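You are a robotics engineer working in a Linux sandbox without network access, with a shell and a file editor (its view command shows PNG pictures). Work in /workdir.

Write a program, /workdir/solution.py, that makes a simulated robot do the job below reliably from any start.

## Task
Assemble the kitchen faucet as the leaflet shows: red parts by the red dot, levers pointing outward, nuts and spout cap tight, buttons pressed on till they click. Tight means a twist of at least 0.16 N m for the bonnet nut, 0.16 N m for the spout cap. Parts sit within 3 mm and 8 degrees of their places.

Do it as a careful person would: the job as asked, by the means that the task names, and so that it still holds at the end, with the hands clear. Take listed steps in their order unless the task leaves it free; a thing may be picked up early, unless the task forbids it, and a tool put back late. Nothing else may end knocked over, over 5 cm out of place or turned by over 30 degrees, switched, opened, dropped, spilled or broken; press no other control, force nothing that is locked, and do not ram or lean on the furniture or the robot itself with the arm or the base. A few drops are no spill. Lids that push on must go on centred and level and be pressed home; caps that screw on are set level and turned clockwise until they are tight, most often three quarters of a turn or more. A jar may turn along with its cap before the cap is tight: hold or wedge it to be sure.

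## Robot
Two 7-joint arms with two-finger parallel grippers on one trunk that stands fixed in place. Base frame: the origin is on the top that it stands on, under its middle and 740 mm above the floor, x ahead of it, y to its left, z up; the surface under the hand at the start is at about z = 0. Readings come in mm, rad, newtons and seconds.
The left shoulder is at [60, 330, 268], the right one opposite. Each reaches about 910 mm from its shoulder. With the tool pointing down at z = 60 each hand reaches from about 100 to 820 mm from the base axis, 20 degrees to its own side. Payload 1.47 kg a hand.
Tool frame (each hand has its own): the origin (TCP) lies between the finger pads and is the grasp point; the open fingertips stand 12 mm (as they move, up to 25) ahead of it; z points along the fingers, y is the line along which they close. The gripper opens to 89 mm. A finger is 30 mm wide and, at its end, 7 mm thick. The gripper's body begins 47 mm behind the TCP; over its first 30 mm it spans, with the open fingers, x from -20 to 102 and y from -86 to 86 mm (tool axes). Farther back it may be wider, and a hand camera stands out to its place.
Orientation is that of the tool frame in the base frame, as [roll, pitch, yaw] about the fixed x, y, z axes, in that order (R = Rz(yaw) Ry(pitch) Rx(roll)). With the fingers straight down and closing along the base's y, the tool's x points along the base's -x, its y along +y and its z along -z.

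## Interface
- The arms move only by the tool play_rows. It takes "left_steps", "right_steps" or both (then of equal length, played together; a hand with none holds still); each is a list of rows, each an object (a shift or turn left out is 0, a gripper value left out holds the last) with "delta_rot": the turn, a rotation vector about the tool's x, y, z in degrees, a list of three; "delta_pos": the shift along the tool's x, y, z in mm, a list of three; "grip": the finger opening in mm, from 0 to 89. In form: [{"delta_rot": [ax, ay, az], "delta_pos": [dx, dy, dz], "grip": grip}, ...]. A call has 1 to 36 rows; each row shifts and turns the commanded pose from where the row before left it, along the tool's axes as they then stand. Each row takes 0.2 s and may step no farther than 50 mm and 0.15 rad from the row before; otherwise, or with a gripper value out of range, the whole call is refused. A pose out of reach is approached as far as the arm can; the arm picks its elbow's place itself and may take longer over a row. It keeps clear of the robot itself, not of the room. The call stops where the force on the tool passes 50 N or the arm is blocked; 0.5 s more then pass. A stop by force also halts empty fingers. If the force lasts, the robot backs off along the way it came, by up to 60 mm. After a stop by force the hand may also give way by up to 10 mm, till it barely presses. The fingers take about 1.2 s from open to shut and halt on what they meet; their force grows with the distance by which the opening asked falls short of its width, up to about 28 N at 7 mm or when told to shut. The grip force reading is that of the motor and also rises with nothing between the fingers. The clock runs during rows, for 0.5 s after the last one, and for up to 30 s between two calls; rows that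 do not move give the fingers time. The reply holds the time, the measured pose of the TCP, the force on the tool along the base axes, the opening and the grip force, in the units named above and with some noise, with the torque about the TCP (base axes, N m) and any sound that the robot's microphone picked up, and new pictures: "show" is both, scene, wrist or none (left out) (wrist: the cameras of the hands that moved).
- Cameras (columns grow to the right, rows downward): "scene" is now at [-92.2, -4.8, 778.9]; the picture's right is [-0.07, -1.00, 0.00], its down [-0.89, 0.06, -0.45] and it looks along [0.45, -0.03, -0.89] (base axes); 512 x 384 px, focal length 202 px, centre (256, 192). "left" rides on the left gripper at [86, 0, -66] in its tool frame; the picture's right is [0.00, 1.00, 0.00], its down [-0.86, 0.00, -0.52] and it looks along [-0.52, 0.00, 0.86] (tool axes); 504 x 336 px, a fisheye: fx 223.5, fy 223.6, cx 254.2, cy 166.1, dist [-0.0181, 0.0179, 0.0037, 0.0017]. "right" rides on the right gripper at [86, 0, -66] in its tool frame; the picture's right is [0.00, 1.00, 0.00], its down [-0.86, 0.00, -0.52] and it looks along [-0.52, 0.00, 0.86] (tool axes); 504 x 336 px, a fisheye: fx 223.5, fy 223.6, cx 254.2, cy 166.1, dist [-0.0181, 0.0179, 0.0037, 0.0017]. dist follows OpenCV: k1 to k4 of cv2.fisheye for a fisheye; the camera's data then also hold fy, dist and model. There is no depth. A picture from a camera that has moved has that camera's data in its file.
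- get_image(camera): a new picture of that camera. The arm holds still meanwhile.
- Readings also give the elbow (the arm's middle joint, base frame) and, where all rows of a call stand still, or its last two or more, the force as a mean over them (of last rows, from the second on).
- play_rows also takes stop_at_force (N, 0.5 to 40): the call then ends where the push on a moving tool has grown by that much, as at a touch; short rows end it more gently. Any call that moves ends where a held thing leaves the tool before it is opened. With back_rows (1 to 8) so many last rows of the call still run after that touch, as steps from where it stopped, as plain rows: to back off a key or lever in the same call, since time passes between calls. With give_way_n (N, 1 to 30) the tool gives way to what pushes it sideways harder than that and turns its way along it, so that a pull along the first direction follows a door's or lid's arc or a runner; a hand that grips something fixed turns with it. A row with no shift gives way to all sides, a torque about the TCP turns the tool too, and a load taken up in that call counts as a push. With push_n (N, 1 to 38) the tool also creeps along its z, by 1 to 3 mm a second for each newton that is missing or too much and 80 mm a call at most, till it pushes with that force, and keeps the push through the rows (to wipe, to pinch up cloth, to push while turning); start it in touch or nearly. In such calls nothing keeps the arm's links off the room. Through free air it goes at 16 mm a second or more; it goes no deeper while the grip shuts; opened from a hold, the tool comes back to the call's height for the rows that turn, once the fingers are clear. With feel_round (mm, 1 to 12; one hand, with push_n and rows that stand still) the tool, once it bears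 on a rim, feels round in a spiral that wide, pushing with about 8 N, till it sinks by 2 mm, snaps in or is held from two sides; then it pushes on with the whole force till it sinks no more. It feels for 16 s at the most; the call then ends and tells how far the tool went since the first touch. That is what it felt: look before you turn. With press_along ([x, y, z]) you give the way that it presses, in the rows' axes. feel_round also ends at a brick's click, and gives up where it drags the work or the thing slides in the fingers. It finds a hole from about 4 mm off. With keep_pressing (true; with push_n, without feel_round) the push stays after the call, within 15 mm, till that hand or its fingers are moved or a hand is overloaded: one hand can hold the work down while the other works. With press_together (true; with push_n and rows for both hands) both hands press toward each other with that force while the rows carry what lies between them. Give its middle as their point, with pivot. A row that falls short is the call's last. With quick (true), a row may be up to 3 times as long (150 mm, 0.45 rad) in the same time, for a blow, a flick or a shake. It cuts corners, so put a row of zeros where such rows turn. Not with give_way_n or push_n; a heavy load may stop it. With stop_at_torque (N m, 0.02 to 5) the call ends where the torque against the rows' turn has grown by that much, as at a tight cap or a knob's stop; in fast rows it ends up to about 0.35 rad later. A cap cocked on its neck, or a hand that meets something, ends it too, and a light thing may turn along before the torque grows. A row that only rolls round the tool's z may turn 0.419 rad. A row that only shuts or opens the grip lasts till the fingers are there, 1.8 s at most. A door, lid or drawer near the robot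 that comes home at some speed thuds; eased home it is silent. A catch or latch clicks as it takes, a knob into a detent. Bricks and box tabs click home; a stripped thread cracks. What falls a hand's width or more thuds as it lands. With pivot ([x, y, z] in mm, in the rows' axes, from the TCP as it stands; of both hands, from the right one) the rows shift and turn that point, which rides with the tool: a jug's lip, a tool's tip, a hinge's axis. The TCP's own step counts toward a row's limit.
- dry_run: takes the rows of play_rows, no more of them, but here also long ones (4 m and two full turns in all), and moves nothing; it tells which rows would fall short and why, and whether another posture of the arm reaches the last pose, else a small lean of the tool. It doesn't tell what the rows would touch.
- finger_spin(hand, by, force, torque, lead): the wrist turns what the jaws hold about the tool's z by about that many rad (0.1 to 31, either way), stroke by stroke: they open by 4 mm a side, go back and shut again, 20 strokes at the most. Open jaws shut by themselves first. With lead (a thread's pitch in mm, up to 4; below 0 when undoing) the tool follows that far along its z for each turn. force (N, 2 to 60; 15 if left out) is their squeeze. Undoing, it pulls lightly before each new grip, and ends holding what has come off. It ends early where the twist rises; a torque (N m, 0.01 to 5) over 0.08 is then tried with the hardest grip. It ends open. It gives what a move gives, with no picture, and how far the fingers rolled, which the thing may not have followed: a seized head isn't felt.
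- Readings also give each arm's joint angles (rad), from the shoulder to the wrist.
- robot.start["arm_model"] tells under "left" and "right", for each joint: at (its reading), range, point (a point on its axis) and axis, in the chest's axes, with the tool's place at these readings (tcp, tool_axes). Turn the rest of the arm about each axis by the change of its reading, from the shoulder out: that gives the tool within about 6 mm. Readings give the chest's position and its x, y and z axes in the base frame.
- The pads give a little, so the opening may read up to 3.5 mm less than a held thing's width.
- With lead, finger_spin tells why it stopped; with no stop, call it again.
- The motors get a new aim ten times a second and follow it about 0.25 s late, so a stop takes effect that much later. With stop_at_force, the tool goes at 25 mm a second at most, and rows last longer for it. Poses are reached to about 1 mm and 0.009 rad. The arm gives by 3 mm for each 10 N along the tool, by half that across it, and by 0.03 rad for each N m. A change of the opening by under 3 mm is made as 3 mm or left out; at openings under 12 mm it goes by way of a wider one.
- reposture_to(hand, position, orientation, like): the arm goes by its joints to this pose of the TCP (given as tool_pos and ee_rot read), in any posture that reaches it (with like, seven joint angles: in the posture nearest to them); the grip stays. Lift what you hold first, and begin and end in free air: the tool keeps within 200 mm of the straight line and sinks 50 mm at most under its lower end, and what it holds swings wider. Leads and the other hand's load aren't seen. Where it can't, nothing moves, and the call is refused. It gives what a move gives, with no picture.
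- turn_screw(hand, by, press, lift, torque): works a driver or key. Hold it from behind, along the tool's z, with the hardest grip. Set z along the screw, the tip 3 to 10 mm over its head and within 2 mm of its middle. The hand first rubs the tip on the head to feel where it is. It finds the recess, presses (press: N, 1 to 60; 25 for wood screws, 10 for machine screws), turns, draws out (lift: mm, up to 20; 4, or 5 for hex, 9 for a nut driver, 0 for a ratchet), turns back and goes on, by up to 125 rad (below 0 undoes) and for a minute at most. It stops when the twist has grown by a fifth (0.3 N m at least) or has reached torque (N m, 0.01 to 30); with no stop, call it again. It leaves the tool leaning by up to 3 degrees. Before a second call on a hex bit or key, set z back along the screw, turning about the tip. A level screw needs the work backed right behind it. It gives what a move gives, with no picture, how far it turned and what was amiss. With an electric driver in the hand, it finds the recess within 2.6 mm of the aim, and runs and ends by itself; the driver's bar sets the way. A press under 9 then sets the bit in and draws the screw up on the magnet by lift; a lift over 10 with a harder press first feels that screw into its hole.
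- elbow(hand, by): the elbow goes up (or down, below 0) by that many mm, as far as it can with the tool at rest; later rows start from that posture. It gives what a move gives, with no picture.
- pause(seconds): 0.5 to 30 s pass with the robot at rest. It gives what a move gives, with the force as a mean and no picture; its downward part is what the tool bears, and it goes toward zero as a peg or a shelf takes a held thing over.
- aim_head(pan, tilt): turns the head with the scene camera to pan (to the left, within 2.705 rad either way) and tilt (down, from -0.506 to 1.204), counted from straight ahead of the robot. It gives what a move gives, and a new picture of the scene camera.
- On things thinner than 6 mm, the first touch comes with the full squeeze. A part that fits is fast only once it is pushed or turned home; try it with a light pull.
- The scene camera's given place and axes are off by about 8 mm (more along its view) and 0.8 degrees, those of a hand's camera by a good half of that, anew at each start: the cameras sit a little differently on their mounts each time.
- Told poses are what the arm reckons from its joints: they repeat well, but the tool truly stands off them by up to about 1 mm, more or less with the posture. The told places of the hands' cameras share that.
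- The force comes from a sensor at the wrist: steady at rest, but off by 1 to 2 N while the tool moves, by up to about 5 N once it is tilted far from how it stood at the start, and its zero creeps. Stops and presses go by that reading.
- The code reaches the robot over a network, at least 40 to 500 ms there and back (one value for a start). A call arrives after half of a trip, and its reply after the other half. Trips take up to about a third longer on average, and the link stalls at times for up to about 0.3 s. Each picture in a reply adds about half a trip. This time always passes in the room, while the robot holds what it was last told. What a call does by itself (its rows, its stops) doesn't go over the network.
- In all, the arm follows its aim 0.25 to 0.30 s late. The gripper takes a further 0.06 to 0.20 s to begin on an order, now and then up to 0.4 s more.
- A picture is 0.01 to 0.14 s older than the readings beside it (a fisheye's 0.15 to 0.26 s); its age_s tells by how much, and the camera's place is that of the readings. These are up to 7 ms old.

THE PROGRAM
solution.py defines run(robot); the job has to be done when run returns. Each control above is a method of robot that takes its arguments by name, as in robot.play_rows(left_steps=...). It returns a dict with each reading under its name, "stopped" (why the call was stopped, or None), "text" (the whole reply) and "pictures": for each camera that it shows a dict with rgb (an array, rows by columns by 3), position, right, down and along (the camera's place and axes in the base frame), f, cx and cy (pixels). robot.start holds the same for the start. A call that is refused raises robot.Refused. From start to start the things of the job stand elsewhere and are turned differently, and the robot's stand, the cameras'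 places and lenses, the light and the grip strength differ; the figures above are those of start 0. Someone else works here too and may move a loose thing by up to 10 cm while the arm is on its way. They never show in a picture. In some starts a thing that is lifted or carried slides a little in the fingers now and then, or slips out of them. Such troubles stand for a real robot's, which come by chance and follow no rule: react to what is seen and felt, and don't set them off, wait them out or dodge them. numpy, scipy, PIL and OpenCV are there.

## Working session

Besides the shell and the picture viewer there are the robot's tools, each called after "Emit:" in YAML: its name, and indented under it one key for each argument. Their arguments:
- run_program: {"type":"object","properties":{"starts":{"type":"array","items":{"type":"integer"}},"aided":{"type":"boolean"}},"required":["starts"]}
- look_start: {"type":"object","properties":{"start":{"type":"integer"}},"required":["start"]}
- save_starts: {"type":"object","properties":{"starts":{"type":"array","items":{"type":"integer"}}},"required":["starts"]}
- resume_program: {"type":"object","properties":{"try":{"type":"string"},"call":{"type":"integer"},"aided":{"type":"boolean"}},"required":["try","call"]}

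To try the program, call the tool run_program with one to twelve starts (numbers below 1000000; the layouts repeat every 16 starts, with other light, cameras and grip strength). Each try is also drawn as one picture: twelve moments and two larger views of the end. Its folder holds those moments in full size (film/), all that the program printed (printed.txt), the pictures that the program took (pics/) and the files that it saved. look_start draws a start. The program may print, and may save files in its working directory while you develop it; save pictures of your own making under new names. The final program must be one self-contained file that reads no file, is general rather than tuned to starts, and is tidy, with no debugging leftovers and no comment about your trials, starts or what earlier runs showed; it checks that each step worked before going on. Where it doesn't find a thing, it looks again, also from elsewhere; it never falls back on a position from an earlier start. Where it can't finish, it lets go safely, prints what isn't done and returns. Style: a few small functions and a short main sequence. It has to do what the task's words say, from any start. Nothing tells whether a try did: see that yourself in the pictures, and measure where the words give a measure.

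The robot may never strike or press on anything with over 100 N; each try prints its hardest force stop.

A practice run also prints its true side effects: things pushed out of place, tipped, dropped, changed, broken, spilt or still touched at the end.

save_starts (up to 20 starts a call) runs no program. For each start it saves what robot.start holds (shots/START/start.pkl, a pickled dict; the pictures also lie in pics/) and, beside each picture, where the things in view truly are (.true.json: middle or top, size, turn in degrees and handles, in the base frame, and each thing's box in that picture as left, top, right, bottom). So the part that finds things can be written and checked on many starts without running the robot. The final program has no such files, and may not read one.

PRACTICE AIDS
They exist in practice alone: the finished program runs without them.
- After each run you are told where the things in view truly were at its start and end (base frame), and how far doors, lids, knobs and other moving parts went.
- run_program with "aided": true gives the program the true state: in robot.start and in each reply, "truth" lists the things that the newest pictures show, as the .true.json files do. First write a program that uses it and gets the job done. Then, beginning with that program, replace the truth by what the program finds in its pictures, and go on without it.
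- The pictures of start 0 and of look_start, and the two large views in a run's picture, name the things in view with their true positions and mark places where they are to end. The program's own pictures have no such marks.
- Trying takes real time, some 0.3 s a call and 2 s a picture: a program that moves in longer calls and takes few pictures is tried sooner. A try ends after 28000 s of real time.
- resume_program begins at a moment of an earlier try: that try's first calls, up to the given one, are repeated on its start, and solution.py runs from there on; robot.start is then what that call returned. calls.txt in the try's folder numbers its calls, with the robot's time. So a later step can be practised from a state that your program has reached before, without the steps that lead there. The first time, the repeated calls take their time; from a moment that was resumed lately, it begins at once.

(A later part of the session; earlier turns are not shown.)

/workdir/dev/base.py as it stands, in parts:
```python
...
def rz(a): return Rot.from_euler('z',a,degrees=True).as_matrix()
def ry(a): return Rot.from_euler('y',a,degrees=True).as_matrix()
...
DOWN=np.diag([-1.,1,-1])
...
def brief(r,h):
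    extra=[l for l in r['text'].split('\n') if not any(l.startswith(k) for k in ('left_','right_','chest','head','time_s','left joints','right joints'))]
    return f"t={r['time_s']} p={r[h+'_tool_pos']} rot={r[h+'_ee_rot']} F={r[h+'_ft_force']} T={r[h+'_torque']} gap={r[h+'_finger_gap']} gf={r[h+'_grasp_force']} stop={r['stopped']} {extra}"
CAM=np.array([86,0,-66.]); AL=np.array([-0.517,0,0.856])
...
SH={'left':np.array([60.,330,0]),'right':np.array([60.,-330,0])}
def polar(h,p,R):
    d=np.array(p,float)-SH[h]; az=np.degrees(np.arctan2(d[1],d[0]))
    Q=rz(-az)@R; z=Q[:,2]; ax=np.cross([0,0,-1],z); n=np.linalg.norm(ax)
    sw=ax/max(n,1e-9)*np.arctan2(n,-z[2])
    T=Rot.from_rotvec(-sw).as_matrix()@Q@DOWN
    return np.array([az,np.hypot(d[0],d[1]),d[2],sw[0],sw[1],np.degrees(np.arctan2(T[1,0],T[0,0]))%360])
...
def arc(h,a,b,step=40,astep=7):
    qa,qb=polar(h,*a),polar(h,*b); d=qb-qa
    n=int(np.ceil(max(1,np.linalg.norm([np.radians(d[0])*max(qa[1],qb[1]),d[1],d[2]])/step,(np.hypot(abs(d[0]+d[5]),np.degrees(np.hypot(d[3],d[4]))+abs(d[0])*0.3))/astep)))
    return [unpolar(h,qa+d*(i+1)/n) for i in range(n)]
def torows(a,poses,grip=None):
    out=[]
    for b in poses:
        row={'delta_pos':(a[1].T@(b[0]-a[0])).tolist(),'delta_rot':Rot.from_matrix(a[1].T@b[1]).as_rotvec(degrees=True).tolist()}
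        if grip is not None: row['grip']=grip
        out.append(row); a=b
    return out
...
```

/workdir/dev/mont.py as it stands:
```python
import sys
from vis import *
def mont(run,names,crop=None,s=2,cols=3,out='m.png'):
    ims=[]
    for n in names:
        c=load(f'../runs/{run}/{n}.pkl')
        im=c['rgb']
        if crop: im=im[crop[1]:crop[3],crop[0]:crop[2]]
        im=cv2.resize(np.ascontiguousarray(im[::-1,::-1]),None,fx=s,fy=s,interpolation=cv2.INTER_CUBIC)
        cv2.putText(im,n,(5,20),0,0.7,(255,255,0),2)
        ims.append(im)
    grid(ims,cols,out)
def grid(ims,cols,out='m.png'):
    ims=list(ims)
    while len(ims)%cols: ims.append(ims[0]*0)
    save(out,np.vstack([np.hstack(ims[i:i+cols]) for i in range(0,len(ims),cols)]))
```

View /workdir/dev/m.png

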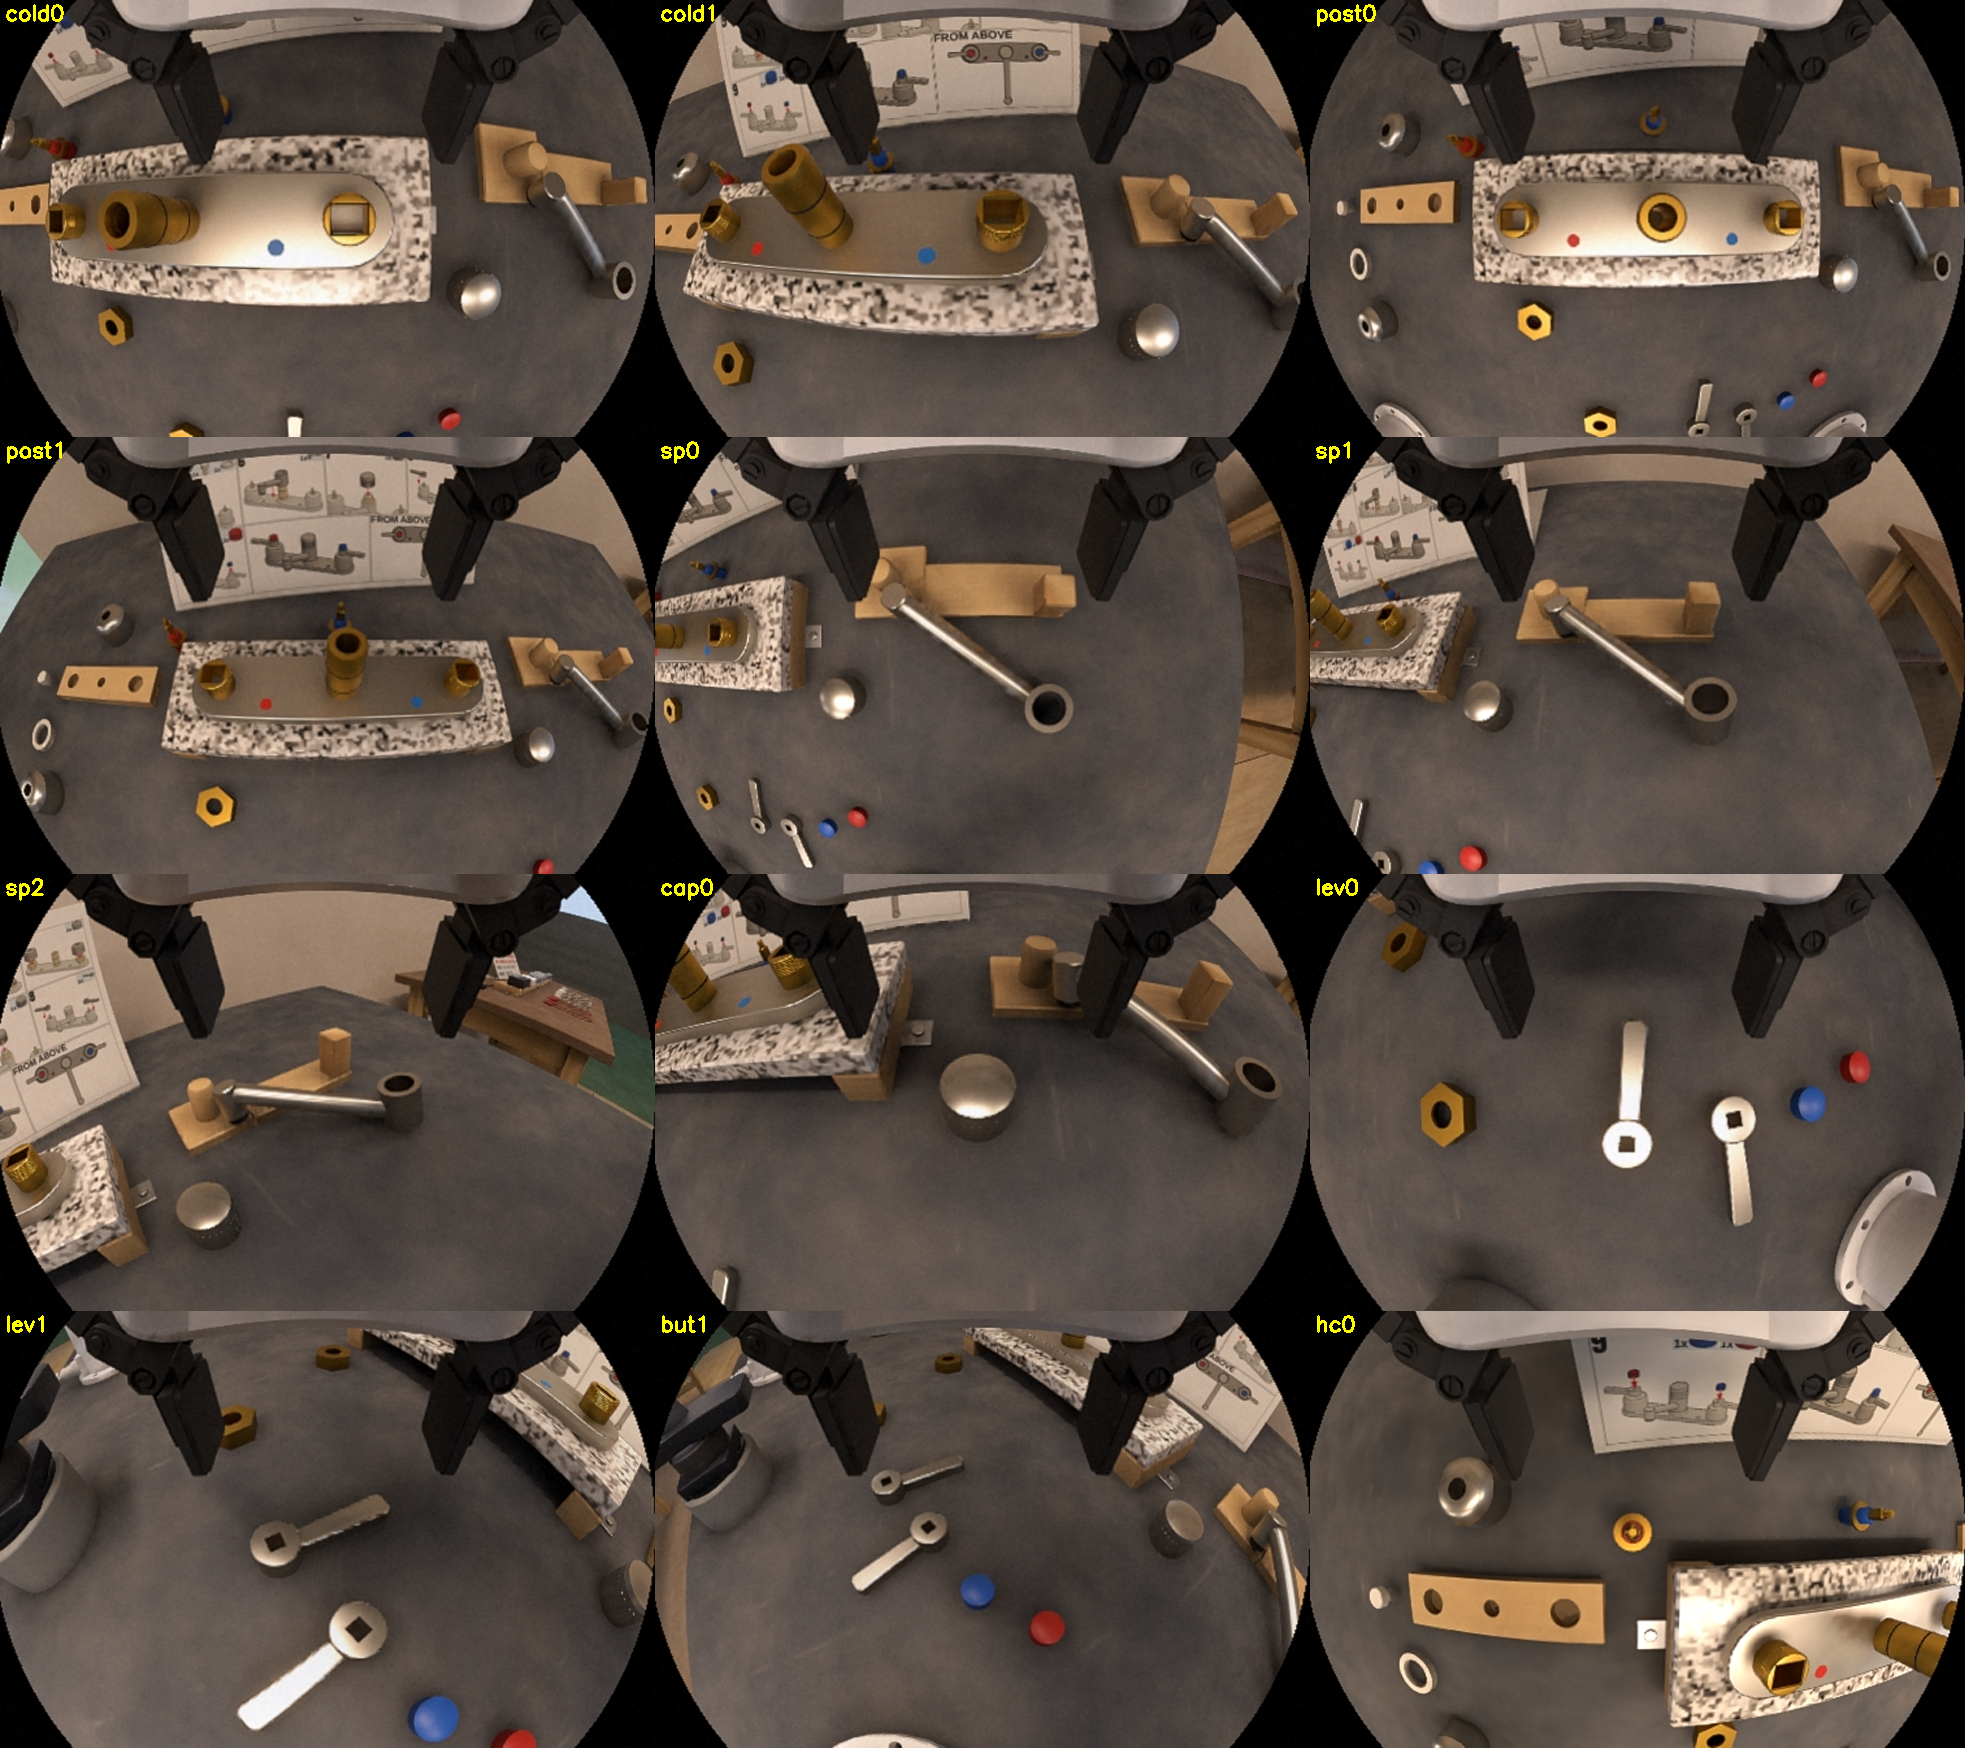

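```bash
cd /workdir/dev; cat > core0.py <<'EOF'
class Arm:
    def __init__(s,robot,h):
        s.r=robot; s.h=h; s.last=robot.start; s.sync()
    def get(s,k): return np.array(s.last[f'{s.h}_{k}'],float)
    def sync(s): s.p=s.get('tool_pos'); s.R=Rot.from_euler('xyz',s.get('ee_rot')).as_matrix()
    def play(s,poses,grip=None,**k):
        while poses:
            part,poses=poses[:36],poses[36:]
            kk=dict(k)
            if poses: kk.pop('show',None)
            s.last=s.r.play_rows(**{s.h+'_steps':torows((s.p,s.R),part,grip)},**kk)
            s.p,s.R=part[-1]
            if s.last['stopped'] or 'out of reach' in s.last['text'] or 'push_n' in k or 'give_way_n' in k:
                s.sync(); break
        return s.last
    def go(s,p,R,**k): return s.play(arc(s.h,(s.p,s.R),(np.array(p,float),R)),**k)
    def line(s,p,R=None,step=40,**k):
        p=np.array(p,float); R=s.R if R is None else R
        rv=Rot.from_matrix(s.R.T@R).as_rotvec()
        n=int(max(1,np.ceil(np.linalg.norm(p-s.p)/step),np.ceil(np.linalg.norm(rv)/0.13)))
        return s.play([(s.p+(p-s.p)*i/n,s.R@Rot.from_rotvec(rv*i/n).as_matrix()) for i in range(1,n+1)],**k)
    def z(s,z,**k): return s.line([s.p[0],s.p[1],z],**k)
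    def grip(s,g,**k): return s.play([(s.p,s.R)],grip=g,**k)
    def say(s,tag): print(tag,brief(s.last,s.h))
    def keep(s,tag,name=None):
        s.play([(s.p,s.R)],show='wrist'); pickle.dump(s.last,open(tag+'.pkl','wb'))
        if name: print('   truth',[(t['centre'],t['yaw'],t['tilt']) for t in s.last.get('truth',[]) if t['name']==name])
PARK={'left':(np.array([90,700,340.]),rz(85+180)@DOWN),'right':(np.array([90,-700,340.]),rz(-85+180)@DOWN)}
def bestyaw(h,p,yaw,period):
    d=np.array(p)-SH[h]; az=np.degrees(np.arctan2(d[1],d[0]))
    return min((yaw+period*k for k in range(-12,13)),key=lambda y:abs(y-az-180))
def pick(a,xy,z,yaw,opening,tag,zt=230):
    a.z(max(zt,a.p[2])); a.go([*xy,zt],rz(yaw)@DOWN,grip=opening)
    a.z(z+30); a.z(z,step=10,stop_at_force=8); a.grip(0); a.say(tag+' shut'); a.z(zt); a.keep(tag+'_held')
def side(a,t,tag,name=None,yaw=180,elev=25,dist=190):
    R=rz(yaw)@ry(elev-58.9)@DOWN
    a.z(230); a.go(np.array(t,float)-R@AL*dist-R@CAM+[0,0,0],R,grip=89); a.keep(tag,name); a.z(260)
EOF
cat > e6.py <<'EOF'
POST=np.array([400,-49.7]); HOT=POST+[0,101.6]; COLD=POST-[0,101.6]
def run(robot):
    L=Arm(robot,'left'); R=Arm(robot,'right')
    for a in (L,R): a.go(*PARK[a.h])
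    pick(R,(489,-53),52,166,40,'cc')
    R.go([*COLD,170],rz(180)@DOWN); R.z(145); R.keep('cc_over','cold cartridge')
    R.z(112,step=4,stop_at_force=6); R.say('cc down'); R.keep('cc_down','cold cartridge')
    if R.p[2]>118:
        R.play([(R.p,R.R)]*3,push_n=8,feel_round=4); R.say('cc feel'); R.keep('cc_feel','cold cartridge')
    R.grip(40); R.z(200); R.keep('cc_done','cold cartridge')
    R.z(260); R.go(*PARK['right'])
    pick(L,(476,135),52,bestyaw('left',(476,135,0),133-90,180),40,'hc')
    L.go([*(HOT+[1.5,0]),170],rz(180)@DOWN); L.z(145); L.keep('hc_over','hot cartridge')
    L.z(112,step=4,stop_at_force=6); L.say('hc down'); L.keep('hc_down','hot cartridge')
    if L.p[2]>118:
        L.play([(L.p,L.R)]*3,push_n=8,feel_round=4); L.say('hc feel'); L.keep('hc_feel','hot cartridge')
    L.grip(40); L.z(200); L.keep('hc_done','hot cartridge')
    pick(L,(299,65),26,bestyaw('left',(299,65,0),24+30,60),60,'n1')
    L.go([*HOT,190],rz(180)@DOWN); L.z(160); L.keep('n1_over','bonnet nut')
    L.z(95,step=4,stop_at_force=6); L.say('n1 down'); L.keep('n1_down','bonnet nut')
    L.play([(L.p,L.R)]*3,push_n=8,feel_round=3); L.say('n1 feel'); L.keep('n1_feel','bonnet nut')
EOF
cat base.py core0.py e6.py > ../solution.py
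```

```text
(no output)
```

Emit:
run_program:
  starts: [0]
  aided: true

```text
start 0: the program ran to its end; ended at 127 s after 52 calls; force stops 0; side effects: fa nut1 is still touched; picture: runs/009_start0/film.png
truly, at the start (base frame, mm): hot cartridge middle [476.0, 135.0, 30.0], turned 133.0 degrees; bell cover middle [268.0, 302.0, 20.0], turned 67.0 degrees; lever handle middle [186.0, -110.0, 8.0], turned -4.0 degrees; cold cartridge middle [489.0, -53.0, 30.0], turned -104.0 degrees; bell cover middle [506.0, 253.0, 20.0], turned 169.0 degrees; lever handle middle [145.0, -169.0, 8.0], turned -169.0 degrees; spray diverter middle [419.0, 362.0, 14.0], turned -9.0 degrees; bearing ring middle [342.0, 343.0, 5.0], turned 91.0 degrees; swivel spout middle [375.0, -396.0, 29.0], turned 144.0 degrees; bonnet nut middle [173.0, 4.0, 8.0], turned -149.0 degrees; hot button middle [202.0, -262.0, 6.0], turned 75.0 degrees; bonnet nut middle [299.0, 65.0, 8.0], turned 24.0 degrees; cold button middle [178.0, -219.0, 6.0], turned -17.0 degrees; spout cap middle [339.0, -264.0, 16.0], turned 27.0 degrees; leaflet middle [654.0, -36.0, 133.0], turned -83.0 degrees
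truly, at the end (base frame, mm): hot cartridge middle [400.0, 52.0, 93.0], turned 90.0 degrees; bell cover middle [268.0, 302.0, 20.0], turned 67.0 degrees; lever handle middle [186.0, -110.0, 8.0], turned -4.0 degrees; cold cartridge middle [400.0, -152.0, 93.0], turned -89.0 degrees; bell cover middle [506.0, 253.0, 20.0], turned 169.0 degrees; lever handle middle [145.0, -169.0, 8.0], turned -169.0 degrees; spray diverter middle [419.0, 362.0, 14.0], turned -9.0 degrees; bearing ring middle [342.0, 343.0, 5.0], turned 91.0 degrees; swivel spout middle [375.0, -396.0, 29.0], turned 144.0 degrees; bonnet nut middle [173.0, 4.0, 8.0], turned -149.0 degrees; bonnet nut middle [400.0, 52.0, 87.0], turned 91.0 degrees; cold button middle [178.0, -219.0, 6.0], turned -17.0 degrees; spout cap middle [339.0, -264.0, 16.0], turned 27.0 degrees; leaflet middle [654.0, -36.0, 133.0], turned -83.0 degrees
ine, as far along as the tool got ["stopped in row 9 (right hand): the force on the tool changed by as much as was asked; the commanded pose now lies on the row's line, as far along as the tool got"]
   truth [([400.0, -152.0, 93.0], -89.0, 0)]
   truth [([400.0, -152.0, 93.0], -89.0, 0)]
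hc shut t=62.2 p=[476.4, 134.7, 50.2] rot=[-3.14, 0.002, 0.754] F=[-0.3, -0.1, 0.1] T=[0.03, -0.04, 0.0] gap=14.0 gf=27.5 stop=None []
   truth [([403.0, 51.0, 123.0], 90.0, 0)]
hc down t=70.6 p=[402.1, 51.3, 133.6] rot=[-3.142, 0.007, 0.002] F=[-1.1, -0.2, 0.2] T=[0.04, 0.1, -0.01] gap=14.0 gf=28.2 stop=stopped in row 5 (left hand): the force on the tool changed by as much as was asked; the commanded pose now lies on the row's line, as far along as the tool got ["stopped in row 5 (left hand): the force on the tool changed by as much as was asked; the commanded pose now lies on the row's line, as far along as the tool got"]
   truth [([402.0, 51.0, 113.0], 90.0, 0)]
hc feel t=83.1 p=[400.2, 52.5, 113.7] rot=[3.135, -0.007, 0.0] F=[-0.6, -0.6, -0.1] T=[0.0, -0.01, 0.0] gap=14.0 gf=27.7 stop=stopped in row 3 (left hand): it sank and bears again, or is held from two sides; the commanded pose is now the measured one ['the left tool went since the first touch: [-0.8, 1.0, -1.9]', 'stopped in row 3 (left hand): it sank and bears again, or is held from two sides; the commanded pose is now the measured one']
   truth [([400.0, 52.0, 93.0], 90.0, 0)]
   truth [([400.0, 52.0, 93.0], 90.0, 0)]
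n1 shut t=96.7 p=[298.3, 65.0, 26.2] rot=[-3.141, 0.0, -1.149] F=[-0.5, 0.0, 0.4] T=[0.0, -0.01, -0.01] gap=34.0 gf=28.0 stop=None []
   truth [([173.0, 4.0, 8.0], -149.0, 0), ([400.0, 52.0, 141.0], 90.0, 0)]
n1 down t=108.1 p=[399.9, 51.9, 105.5] rot=[-3.14, 0.0, -0.003] F=[-0.1, 0.0, 0.3] T=[0.0, -0.01, -0.01] gap=34.0 gf=28.1 stop=stopped in row 16 (left hand): the force on the tool changed by as much as was asked; the commanded pose now lies on the row's line, as far along as the tool got ["stopped in row 16 (left hand): the force on the tool changed by as much as was asked; the commanded pose now lies on the row's line, as far along as the tool got"]
   truth [([173.0, 4.0, 8.0], -149.0, 0), ([400.0, 52.0, 87.0], 90.0, 0)]
n1 feel t=126.3 p=[399.7, 51.9, 105.1] rot=[-3.138, -0.01, 0.018] F=[1.8, 0.4, 7.9] T=[0.08, 0.1, -0.04] gap=34.0 gf=28.2 stop=None ['the left tool went since the first touch: [-0.2, 0.0, -0.5]']
   truth [([173.0, 4.0, 8.0], -149.0, 0), ([400.0, 52.0, 87.0], 91.0, 0)]
```

```bash
cd /workdir/dev; cut -c1-260 ../runs/009_start0/printed.txt | head -8; cat ../runs/009_start0/calls.txt | tail -8 | cut -c1-200; python -c "
from mont import *
mont('009_start0',['cc_over','cc_down','cc_done','hc_over','hc_down','hc_feel','n1_held','n1_over','n1_down'],s=1.3,cols=3)
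"
```

```text
cc shut t=30.3 p=[490.7, -53.7, 50.3] rot=[3.14, -0.002, -0.251] F=[-0.1, -0.2, 0.0] T=[0.0, 0.0, 0.0] gap=14.0 gf=27.9 stop=None []
   truth [([399.0, -151.0, 123.0], -89.0, 0)]
cc down t=39.5 p=[401.7, -151.9, 113.8] rot=[-3.14, -0.002, -0.003] F=[-0.1, -0.2, 0.5] T=[-0.02, 0.0, 0.0] gap=14.0 gf=27.8 stop=stopped in row 9 (right hand): the force on the tool changed by as much as was asked; the commanded pose now lies on the row's lin
   truth [([400.0, -152.0, 93.0], -89.0, 0)]
   truth [([400.0, -152.0, 93.0], -89.0, 0)]
hc shut t=62.2 p=[476.4, 134.7, 50.2] rot=[-3.14, 0.002, 0.754] F=[-0.3, -0.1, 0.1] T=[0.03, -0.04, 0.0] gap=14.0 gf=27.5 stop=None []
   truth [([403.0, 51.0, 123.0], 90.0, 0)]
hc down t=70.6 p=[402.1, 51.3, 133.6] rot=[-3.142, 0.007, 0.002] F=[-1.1, -0.2, 0.2] T=[0.04, 0.1, -0.01] gap=14.0 gf=28.2 stop=stopped in row 5 (left hand): the force on the tool changed by as much as was asked; the commanded pose now lies on the row's line, 
45 99.5 s play_rows
46 102.2 s play_rows
47 103.2 s play_rows
48 104.1 s play_rows
49 108.1 s play_rows
50 109.0 s play_rows
51 126.3 s play_rows
52 127.2 s play_rows
```

View /workdir/dev/m.png

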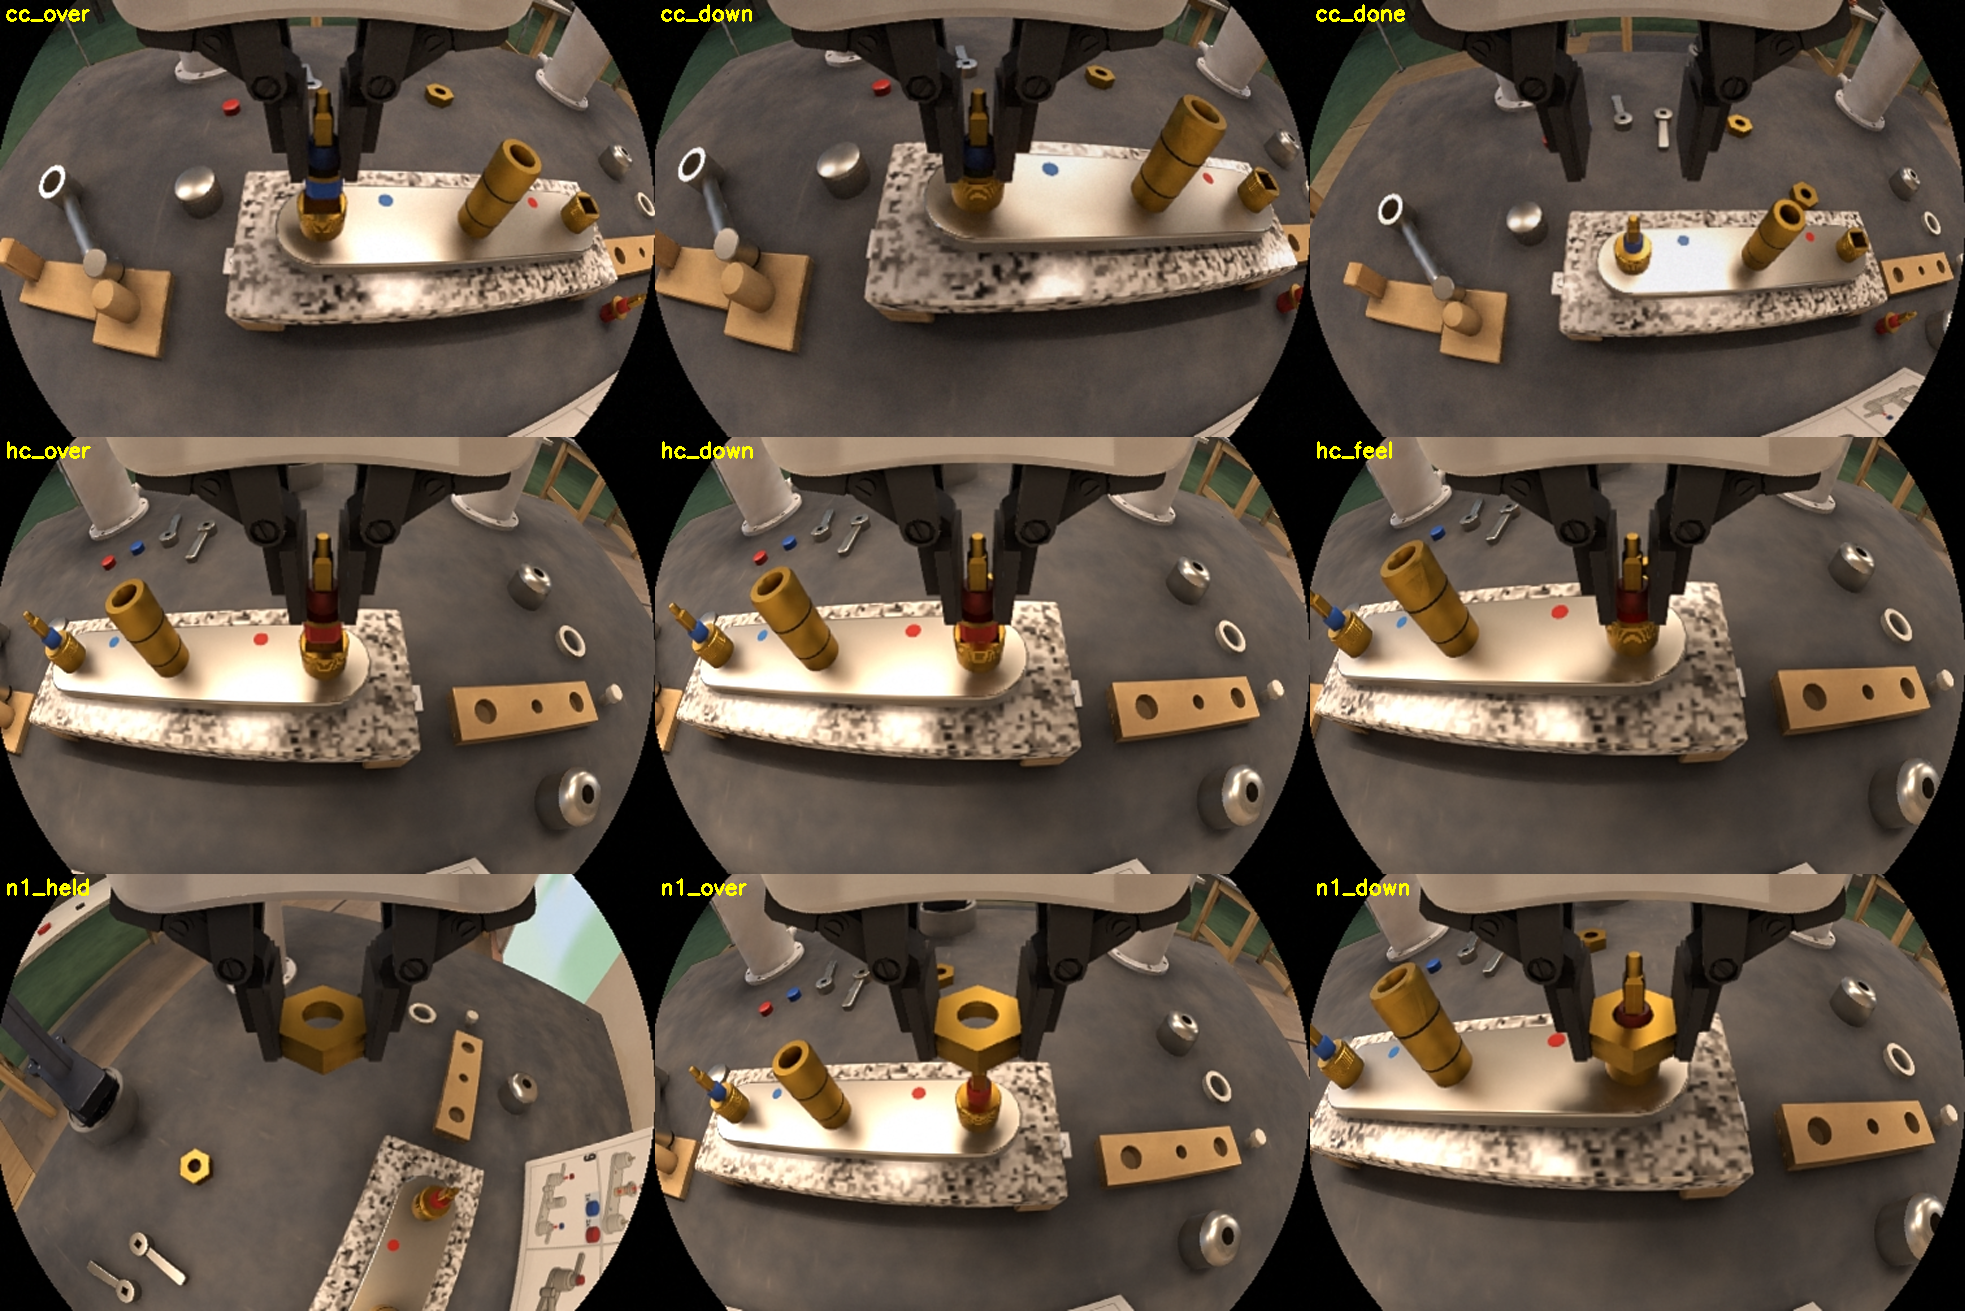

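```bash
cd /workdir/dev; cat > e6.py <<'EOF'
POST=np.array([400,-49.7]); HOT=POST+[0,101.6]; COLD=POST-[0,101.6]
def run(robot):
    L=Arm(robot,'left'); R=Arm(robot,'right')
    for k in range(5):
        L.last=robot.finger_spin(hand='left',by=3.14,force=20,torque=0.25,lead=2); L.sync(); L.say('spin'); txt=L.last['text']
        L.keep(f'spin{k}','bonnet nut')
    print(txt)
EOF
cat base.py core0.py e6.py > ../solution.py
```

```text
(no output)
```

Emit:
resume_program:
  try: "009_start0"
  call: 50
  aided: true

```text
start 0: the program ran to its end; ended at 222 s after 10 calls; force stops 0; side effects: none; picture: runs/010_start0/film.png
truly, at the start (base frame, mm): hot cartridge middle [476.0, 135.0, 30.0], turned 133.0 degrees; bell cover middle [268.0, 302.0, 20.0], turned 67.0 degrees; lever handle middle [186.0, -110.0, 8.0], turned -4.0 degrees; cold cartridge middle [489.0, -53.0, 30.0], turned -104.0 degrees; bell cover middle [506.0, 253.0, 20.0], turned 169.0 degrees; lever handle middle [145.0, -169.0, 8.0], turned -169.0 degrees; spray diverter middle [419.0, 362.0, 14.0], turned -9.0 degrees; bearing ring middle [342.0, 343.0, 5.0], turned 91.0 degrees; swivel spout middle [375.0, -396.0, 29.0], turned 144.0 degrees; bonnet nut middle [173.0, 4.0, 8.0], turned -149.0 degrees; hot button middle [202.0, -262.0, 6.0], turned 75.0 degrees; bonnet nut middle [299.0, 65.0, 8.0], turned 24.0 degrees; cold button middle [178.0, -219.0, 6.0], turned -17.0 degrees; spout cap middle [339.0, -264.0, 16.0], turned 27.0 degrees; leaflet middle [654.0, -36.0, 133.0], turned -83.0 degrees
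truly, at the end (base frame, mm): hot cartridge middle [400.0, 52.0, 93.0], turned 90.0 degrees; bell cover middle [268.0, 302.0, 20.0], turned 67.0 degrees; lever handle middle [186.0, -110.0, 8.0], turned -4.0 degrees; cold cartridge middle [400.0, -152.0, 93.0], turned -89.0 degrees; bell cover middle [506.0, 253.0, 20.0], turned 169.0 degrees; lever handle middle [145.0, -169.0, 8.0], turned -169.0 degrees; spray diverter middle [419.0, 362.0, 14.0], turned -9.0 degrees; bearing ring middle [342.0, 343.0, 5.0], turned 91.0 degrees; swivel spout middle [375.0, -396.0, 29.0], turned 144.0 degrees; bonnet nut middle [173.0, 4.0, 8.0], turned -149.0 degrees; bonnet nut middle [400.0, 52.0, 83.0], turned -91.0 degrees; spout cap middle [339.0, -264.0, 16.0], turned 27.0 degrees; leaflet middle [654.0, -36.0, 133.0], turned -83.0 degrees
spin t=117.4 p=[400.5, 52.0, 104.9] rot=[-3.14, 0.002, -3.14] F=[0.0, 0.0, -0.1] T=[0.0, -0.01, 0.0] gap=51.3 gf=0.0 stop=None ['fingers rolled: 3.142', 'strokes: 2']
   truth [([173.0, 4.0, 8.0], -149.0, 0), ([400.0, 52.0, 86.0], -90.0, 0)]
spin t=143.4 p=[400.2, 51.8, 104.1] rot=[3.138, 0.0, -3.141] F=[0.0, 0.1, -0.4] T=[-0.01, -0.02, -0.01] gap=51.3 gf=0.0 stop=None ['fingers rolled: 3.142', 'strokes: 3']
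   truth [([173.0, 4.0, 8.0], -149.0, 0), ([400.0, 52.0, 85.0], 90.0, 0)]
spin t=169.3 p=[400.4, 51.8, 103.6] rot=[3.138, 0.0, 3.14] F=[-0.2, 0.3, -0.3] T=[-0.04, -0.03, -0.01] gap=51.3 gf=0.0 stop=None ['fingers rolled: 3.142', 'strokes: 3']
   truth [([173.0, 4.0, 8.0], -149.0, 0), ([400.0, 52.0, 85.0], -90.0, 0)]
spin t=195.5 p=[399.2, 52.0, 103.0] rot=[-3.14, 0.005, 3.138] F=[0.0, 0.5, -0.2] T=[-0.07, -0.01, -0.01] gap=51.3 gf=0.0 stop=None ['fingers rolled: 3.142', 'strokes: 3']
   truth [([173.0, 4.0, 8.0], -149.0, 0), ([400.0, 52.0, 84.0], 90.0, 0)]
spin t=221.3 p=[399.7, 52.1, 102.1] rot=[-3.138, 0.0, 3.131] F=[-0.3, 0.4, -0.3] T=[-0.06, -0.05, -0.01] gap=51.3 gf=0.0 stop=None ['fingers rolled: 3.142', 'strokes: 3']
   truth [([173.0, 4.0, 8.0], -149.0, 0), ([400.0, 52.0, 83.0], -91.0, 0)]
time_s: 221.3
left_tool_pos: [399.7, 52.1, 102.1]
left_ee_rot: [-3.138, 0.0, 3.131]
left_ft_force: [-0.3, 0.4, -0.3]
left_mean force: [-0.24, 0.38, -0.32]
left_torque: [-0.06, -0.05, -0.01]
left_finger_gap: 51.3
left_grasp_force: 0.0
left_joint angles: [0.204, 0.101, 0.482, 2.332, -0.066, 0.719, -2.417]
left_elbow: [128.9, 291.1, 555.0]
right_tool_pos: [90.9, -699.9, 341.5]
right_ee_rot: [3.142, 0.0, -1.484]
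right_ft_force: [-0.1, 0.3, -0.2]
right_mean force: [0.01, 0.19, -0.25]
right_torque: [-0.04, -0.01, -0.01]
right_finger_gap: 39.7
right_grasp_force: 0.0
right_joint angles: [-0.487, -0.548, -0.749, 2.061, -0.365, 1.506, 0.349]
right_elbow: [-63.1, -304.9, 537.8]
chest position: [0.1, -0.2, 267.7]
chest axes: [[1.0, 0.0, 0.0], [0.0, 1.0, 0.0], [0.0, 0.0, 1.0]]
head pan, tilt: [-0.07, 1.1]
fingers rolled: 3.142
strokes: 3
```

```bash
cd /workdir/dev; cat > e6.py <<'EOF'
POST=np.array([400,-49.7]); HOT=POST+[0,101.6]; COLD=POST-[0,101.6]
def run(robot):
    L=Arm(robot,'left'); R=Arm(robot,'right')
    t=time.time()
    for k in range(2):
        L.last=robot.finger_spin(hand='left',by=12,force=20,torque=0.25,lead=1.6); L.sync(); L.say('spin'); txt=L.last['text']
        L.keep(f'spin{k}','bonnet nut'); print(time.time()-t)
    print([k for k in L.last])
    L.z(200)
    # second nut with own strokes
    pick(L,(173,4),26,bestyaw('left',(173,4,0),-149+30,60),60,'n2')
    L.go([*COLD,190],rz(120)@DOWN); L.z(160); L.keep('n2_over','bonnet nut')
    L.z(95,step=4,stop_at_force=6); L.say('n2 down'); L.keep('n2_down','bonnet nut')
EOF
cat base.py core0.py e6.py > ../solution.py
```

```text
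(no output)
```

Emit:
resume_program:
  try: "010_start0"
  call: 60
  aided: true

```text
start 0: the program ran to its end; ended at 286 s after 17 calls; force stops 0; side effects: fa nut0 is still touched; picture: runs/011_start0/film.png
truly, at the start (base frame, mm): hot cartridge middle [476.0, 135.0, 30.0], turned 133.0 degrees; bell cover middle [268.0, 302.0, 20.0], turned 67.0 degrees; lever handle middle [186.0, -110.0, 8.0], turned -4.0 degrees; cold cartridge middle [489.0, -53.0, 30.0], turned -104.0 degrees; bell cover middle [506.0, 253.0, 20.0], turned 169.0 degrees; lever handle middle [145.0, -169.0, 8.0], turned -169.0 degrees; spray diverter middle [419.0, 362.0, 14.0], turned -9.0 degrees; bearing ring middle [342.0, 343.0, 5.0], turned 91.0 degrees; swivel spout middle [375.0, -396.0, 29.0], turned 144.0 degrees; bonnet nut middle [173.0, 4.0, 8.0], turned -149.0 degrees; hot button middle [202.0, -262.0, 6.0], turned 75.0 degrees; bonnet nut middle [299.0, 65.0, 8.0], turned 24.0 degrees; cold button middle [178.0, -219.0, 6.0], turned -17.0 degrees; spout cap middle [339.0, -264.0, 16.0], turned 27.0 degrees; leaflet middle [654.0, -36.0, 133.0], turned -83.0 degrees
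truly, at the end (base frame, mm): bell cover middle [268.0, 302.0, 20.0], turned 67.0 degrees; lever handle middle [186.0, -110.0, 8.0], turned -4.0 degrees; cold cartridge middle [400.0, -152.0, 93.0], turned -89.0 degrees; bell cover middle [506.0, 253.0, 20.0], turned 169.0 degrees; lever handle middle [145.0, -169.0, 8.0], turned -169.0 degrees; bearing ring middle [342.0, 343.0, 5.0], turned 91.0 degrees; swivel spout middle [375.0, -396.0, 29.0], turned 144.0 degrees; bonnet nut middle [400.0, -152.0, 87.0], turned -150.0 degrees; hot button middle [202.0, -262.0, 6.0], turned 75.0 degrees; bonnet nut middle [400.0, 52.0, 83.0], turned 87.0 degrees; cold button middle [178.0, -219.0, 6.0], turned -17.0 degrees; spout cap middle [339.0, -264.0, 16.0], turned 27.0 degrees; leaflet middle [654.0, -36.0, 133.0], turned -83.0 degrees
spin t=248.8 p=[400.3, 52.1, 101.6] rot=[3.141, 0.002, -2.112] F=[-0.1, 0.6, -0.3] T=[-0.09, -0.03, 0.0] gap=51.3 gf=0.0 stop=the twist at the wrist rose to the torque asked for ['fingers rolled: 2.67', 'strokes: 3', 'stopped: the twist at the wrist rose to the torque asked for']
   truth [([173.0, 4.0, 8.0], -149.0, 0), ([400.0, 52.0, 83.0], 88.0, 0)]
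43.02539777755737
spin t=262.4 p=[400.4, 52.3, 101.5] rot=[3.142, 0.002, -2.134] F=[-0.1, 0.6, -0.1] T=[-0.09, -0.02, -0.01] gap=51.3 gf=0.1 stop=the twist at the wrist rose to the torque asked for ['fingers rolled: 0.017', 'strokes: 2', 'stopped: the twist at the wrist rose to the torque asked for']
   truth [([173.0, 4.0, 8.0], -149.0, 0), ([400.0, 52.0, 83.0], 87.0, 0)]
68.18028998374939
['stopped', 'text', 'time_s', 'left_tool_pos', 'left_ee_rot', 'left_ft_force', 'left_mean force', 'left_torque', 'left_finger_gap', 'left_grasp_force', 'left_joint angles', 'left_elbow', 'right_tool_pos', 'right_ee_rot', 'right_ft_force', 'right_mean force', 'right_torque', 'right_finger_gap', 'right_grasp_force', 'right_joint angles', 'right_elbow', "left joints allow a turn about the tool's z of", 'chest position', 'chest axes', 'head pan, tilt', 'truth', 'pictures']
n2 shut t=273.8 p=[172.9, 3.4, 25.6] rot=[3.14, 0.003, -1.03] F=[-0.1, 0.5, -0.1] T=[-0.09, 0.0, -0.01] gap=34.0 gf=27.7 stop=None []
   truth [([400.0, -151.0, 141.0], -150.0, 0), ([400.0, 52.0, 83.0], 87.0, 0)]
n2 down t=285.1 p=[400.3, -152.3, 105.2] rot=[-3.14, 0.0, -1.045] F=[0.0, 0.2, 0.6] T=[-0.12, 0.0, -0.01] gap=34.0 gf=27.1 stop=stopped in row 16 (left hand): the force on the tool changed by as much as was asked; the commanded pose now lies on the row's line, as far along as the tool got ["stopped in row 16 (left hand): the force on the tool changed by as much as was asked; the commanded pose now lies on the row's line, as far along as the tool got"]
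   truth [([400.0, -152.0, 87.0], -150.0, 0), ([400.0, 52.0, 83.0], 87.0, 0)]
```

```bash
tail -3 /workdir/runs/010_start0/calls.txt
```

```text
58 196.4 s play_rows
59 221.3 s finger_spin
60 222.3 s play_rows
```

```bash
cd /workdir/dev; tail -2 ../runs/011_start0/calls.txt; cat > e6.py <<'EOF'
POST=np.array([400,-49.7]); HOT=POST+[0,101.6]; COLD=POST-[0,101.6]
def roll(a,deg,step,dz=0,**k):
    n=int(np.ceil(abs(deg)/step))
    return a.play([(a.p+[0,0,dz*i/n],rz(-deg*i/n)@a.R) for i in range(1,n+1)],**k)
def run(robot):
    L=Arm(robot,'left'); R=Arm(robot,'right')
    t=time.time()
    print(L.last.get("left joints allow a turn about the tool's z of"),polar('left',L.p,L.R)[5])
    def say(tag): print(tag,L.last['time_s'],round(time.time()-t),'psi %.0f'%polar('left',L.p,L.R)[5],L.get('tool_pos'),L.get('ft_force'),L.get('torque'),L.get('finger_gap'),(L.last['stopped'] or '')[:60])
    L.z(L.p[2]-0.8)
    roll(L,120,23.5,-0.53,stop_at_torque=0.1); say('roll')
    for k in range(3):
        L.grip(46); roll(L,-240,23.5); L.grip(0); say('regrip')
        roll(L,240,23.5,-1.06,stop_at_torque=0.1); say('roll')
    L.keep('n2_a','bonnet nut')
    L.grip(46); roll(L,-240,23.5); L.grip(0); say('regrip')
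    roll(L,120,23.5,-0.5,stop_at_torque=0.1); say('roll')
    for k in range(24):
        roll(L,5,2.5,-0.02); say('fine')
        if abs(L.get('torque')[2])>0.3: break
    L.keep('n2_b','bonnet nut')
EOF
cat base.py core0.py e6.py > ../solution.py
```

```text
76 285.1 s play_rows
77 286.0 s play_rows
```

Emit:
resume_program:
  try: "011_start0"
  call: 77
  aided: true

```text
start 0: the program ran to its end; ended at 353 s after 44 calls; force stops 0; side effects: fa nut0 is still touched; picture: runs/012_start0/film.png
truly, at the start (base frame, mm): hot cartridge middle [476.0, 135.0, 30.0], turned 133.0 degrees; bell cover middle [268.0, 302.0, 20.0], turned 67.0 degrees; lever handle middle [186.0, -110.0, 8.0], turned -4.0 degrees; cold cartridge middle [489.0, -53.0, 30.0], turned -104.0 degrees; bell cover middle [506.0, 253.0, 20.0], turned 169.0 degrees; lever handle middle [145.0, -169.0, 8.0], turned -169.0 degrees; spray diverter middle [419.0, 362.0, 14.0], turned -9.0 degrees; bearing ring middle [342.0, 343.0, 5.0], turned 91.0 degrees; swivel spout middle [375.0, -396.0, 29.0], turned 144.0 degrees; bonnet nut middle [173.0, 4.0, 8.0], turned -149.0 degrees; hot button middle [202.0, -262.0, 6.0], turned 75.0 degrees; bonnet nut middle [299.0, 65.0, 8.0], turned 24.0 degrees; cold button middle [178.0, -219.0, 6.0], turned -17.0 degrees; spout cap middle [339.0, -264.0, 16.0], turned 27.0 degrees; leaflet middle [654.0, -36.0, 133.0], turned -83.0 degrees
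truly, at the end (base frame, mm): hot cartridge middle [400.0, 52.0, 93.0], turned 90.0 degrees; bell cover middle [268.0, 302.0, 20.0], turned 67.0 degrees; lever handle middle [186.0, -110.0, 8.0], turned -4.0 degrees; cold cartridge middle [400.0, -152.0, 93.0], turned -89.0 degrees; bell cover middle [506.0, 253.0, 20.0], turned 169.0 degrees; lever handle middle [145.0, -169.0, 8.0], turned -169.0 degrees; bearing ring middle [342.0, 343.0, 5.0], turned 91.0 degrees; swivel spout middle [375.0, -396.0, 29.0], turned 144.0 degrees; bonnet nut middle [400.0, -152.0, 83.0], turned -149.0 degrees; hot button middle [202.0, -262.0, 6.0], turned 75.0 degrees; bonnet nut middle [400.0, 52.0, 83.0], turned 87.0 degrees; spout cap middle [339.0, -264.0, 16.0], turned 27.0 degrees; leaflet middle [654.0, -36.0, 133.0], turned -83.0 degrees
-152.   100.7] [-1.8 -1.6  0. ] [-0.09  0.04  0.02] 34.0 
   truth [([400.0, -152.0, 83.0], 90.0, 0), ([400.0, 52.0, 83.0], 87.0, 0)]
regrip 322.8 59 psi 295 [ 400.4 -151.7  100.1] [-0.2  0.7 -0.1] [-0.08 -0.01 -0.03] 34.0 
roll 325.1 66 psi 175 [ 400.1 -152.3   99.7] [ 1.5 -3.6 -0.2] [ 0.16 -0.08  0.01] 34.0 
fine 326.2 68 psi 170 [ 400.1 -152.3   99.6] [ 1.  -2.9 -0.2] [-0.04  0.01  0.02] 34.0 
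fine 327.4 71 psi 165 [ 400.  -152.3   99.6] [ 0.9 -2.8 -0.2] [ 0.   -0.01  0.02] 34.0 
fine 328.5 73 psi 160 [ 400.  -152.3   99.6] [ 0.9 -2.6 -0.3] [-0.02 -0.03  0.01] 34.0 
fine 329.6 76 psi 155 [ 400.  -152.3   99.6] [ 0.8 -2.6 -0.2] [0.   0.01 0.02] 34.0 
fine 330.7 78 psi 150 [ 399.9 -152.3   99.6] [ 0.9 -2.8 -0.2] [-0.02  0.    0.01] 34.0 
fine 331.8 80 psi 145 [ 399.9 -152.3   99.5] [ 0.7 -3.1 -0.1] [-0.05 -0.03  0.02] 34.0 
fine 332.9 83 psi 140 [ 399.9 -152.3   99.5] [ 1.2 -2.9 -0.2] [-0.03  0.    0.02] 34.0 
fine 334.0 86 psi 135 [ 399.8 -152.3   99.5] [ 0.8 -2.5 -0.3] [-0.03  0.01  0.02] 34.0 
fine 335.1 88 psi 130 [ 399.8 -152.3   99.5] [ 0.9 -2.3 -0.1] [-0.02 -0.02  0.01] 34.0 
fine 336.2 90 psi 125 [ 399.8 -152.2   99.4] [ 0.5 -2.8 -0.3] [ 0.   -0.01  0.02] 34.0 
fine 337.3 92 psi 120 [ 399.7 -152.2   99.4] [ 1.1 -4.   0. ] [-0.03 -0.01  0.02] 34.0 
fine 338.4 94 psi 115 [ 399.7 -152.2   99.4] [ 1.5 -3.9 -0.4] [-0.03 -0.04  0.02] 34.0 
fine 339.5 97 psi 110 [ 399.7 -152.2   99.4] [-0.6 -2.7 -0.2] [-0.09 -0.06  0.02] 34.0 
fine 340.6 99 psi 105 [ 399.7 -152.2   99.4] [-0.7 -2.6 -0.2] [-0.03 -0.05  0.02] 34.0 
fine 341.8 101 psi 100 [ 399.7 -152.1   99.3] [-0.8 -2.5 -0.1] [-0.05 -0.08  0.02] 34.0 
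fine 342.9 103 psi 95 [ 399.7 -152.1   99.3] [-0.8 -2.3 -0.2] [-0.05 -0.04  0.02] 34.0 
fine 344.0 105 psi 90 [ 399.7 -152.1   99.3] [-1.  -3.1  0. ] [-0.06 -0.04  0.02] 34.0 
fine 345.1 108 psi 85 [ 399.7 -152.1   99.3] [-1.  -2.6 -0.1] [-0.06 -0.05  0.01] 34.0 
fine 346.2 110 psi 80 [ 399.6 -152.    99.3] [-0.9 -2.2  0.2] [-0.06 -0.08  0.02] 34.0 
fine 347.3 112 psi 75 [ 399.6 -152.    99.2] [-1.1 -2.6  0.2] [-0.02 -0.1   0.02] 34.0 
fine 348.4 114 psi 70 [ 399.6 -152.    99.2] [-1.  -2.8 -0.2] [-0.05 -0.08  0.02] 34.0 
fine 349.5 116 psi 65 [ 399.6 -152.    99.2] [-0.8 -0.8 -0.2] [-0.04  0.27  0.03] 34.0 
fine 350.6 119 psi 60 [ 399.7 -151.9   99.2] [-1.4 -5.7 -0.1] [ 0.34 -0.03  0.26] 34.0 
fine 351.7 122 psi 55 [ 399.7 -151.8   99.2] [-2.3 -4.3 -0.3] [ 0.36 -0.02  0.42] 34.0 
   truth [([400.0, -152.0, 83.0], -149.0, 0), ([400.0, 52.0, 83.0], 87.0, 0)]
```

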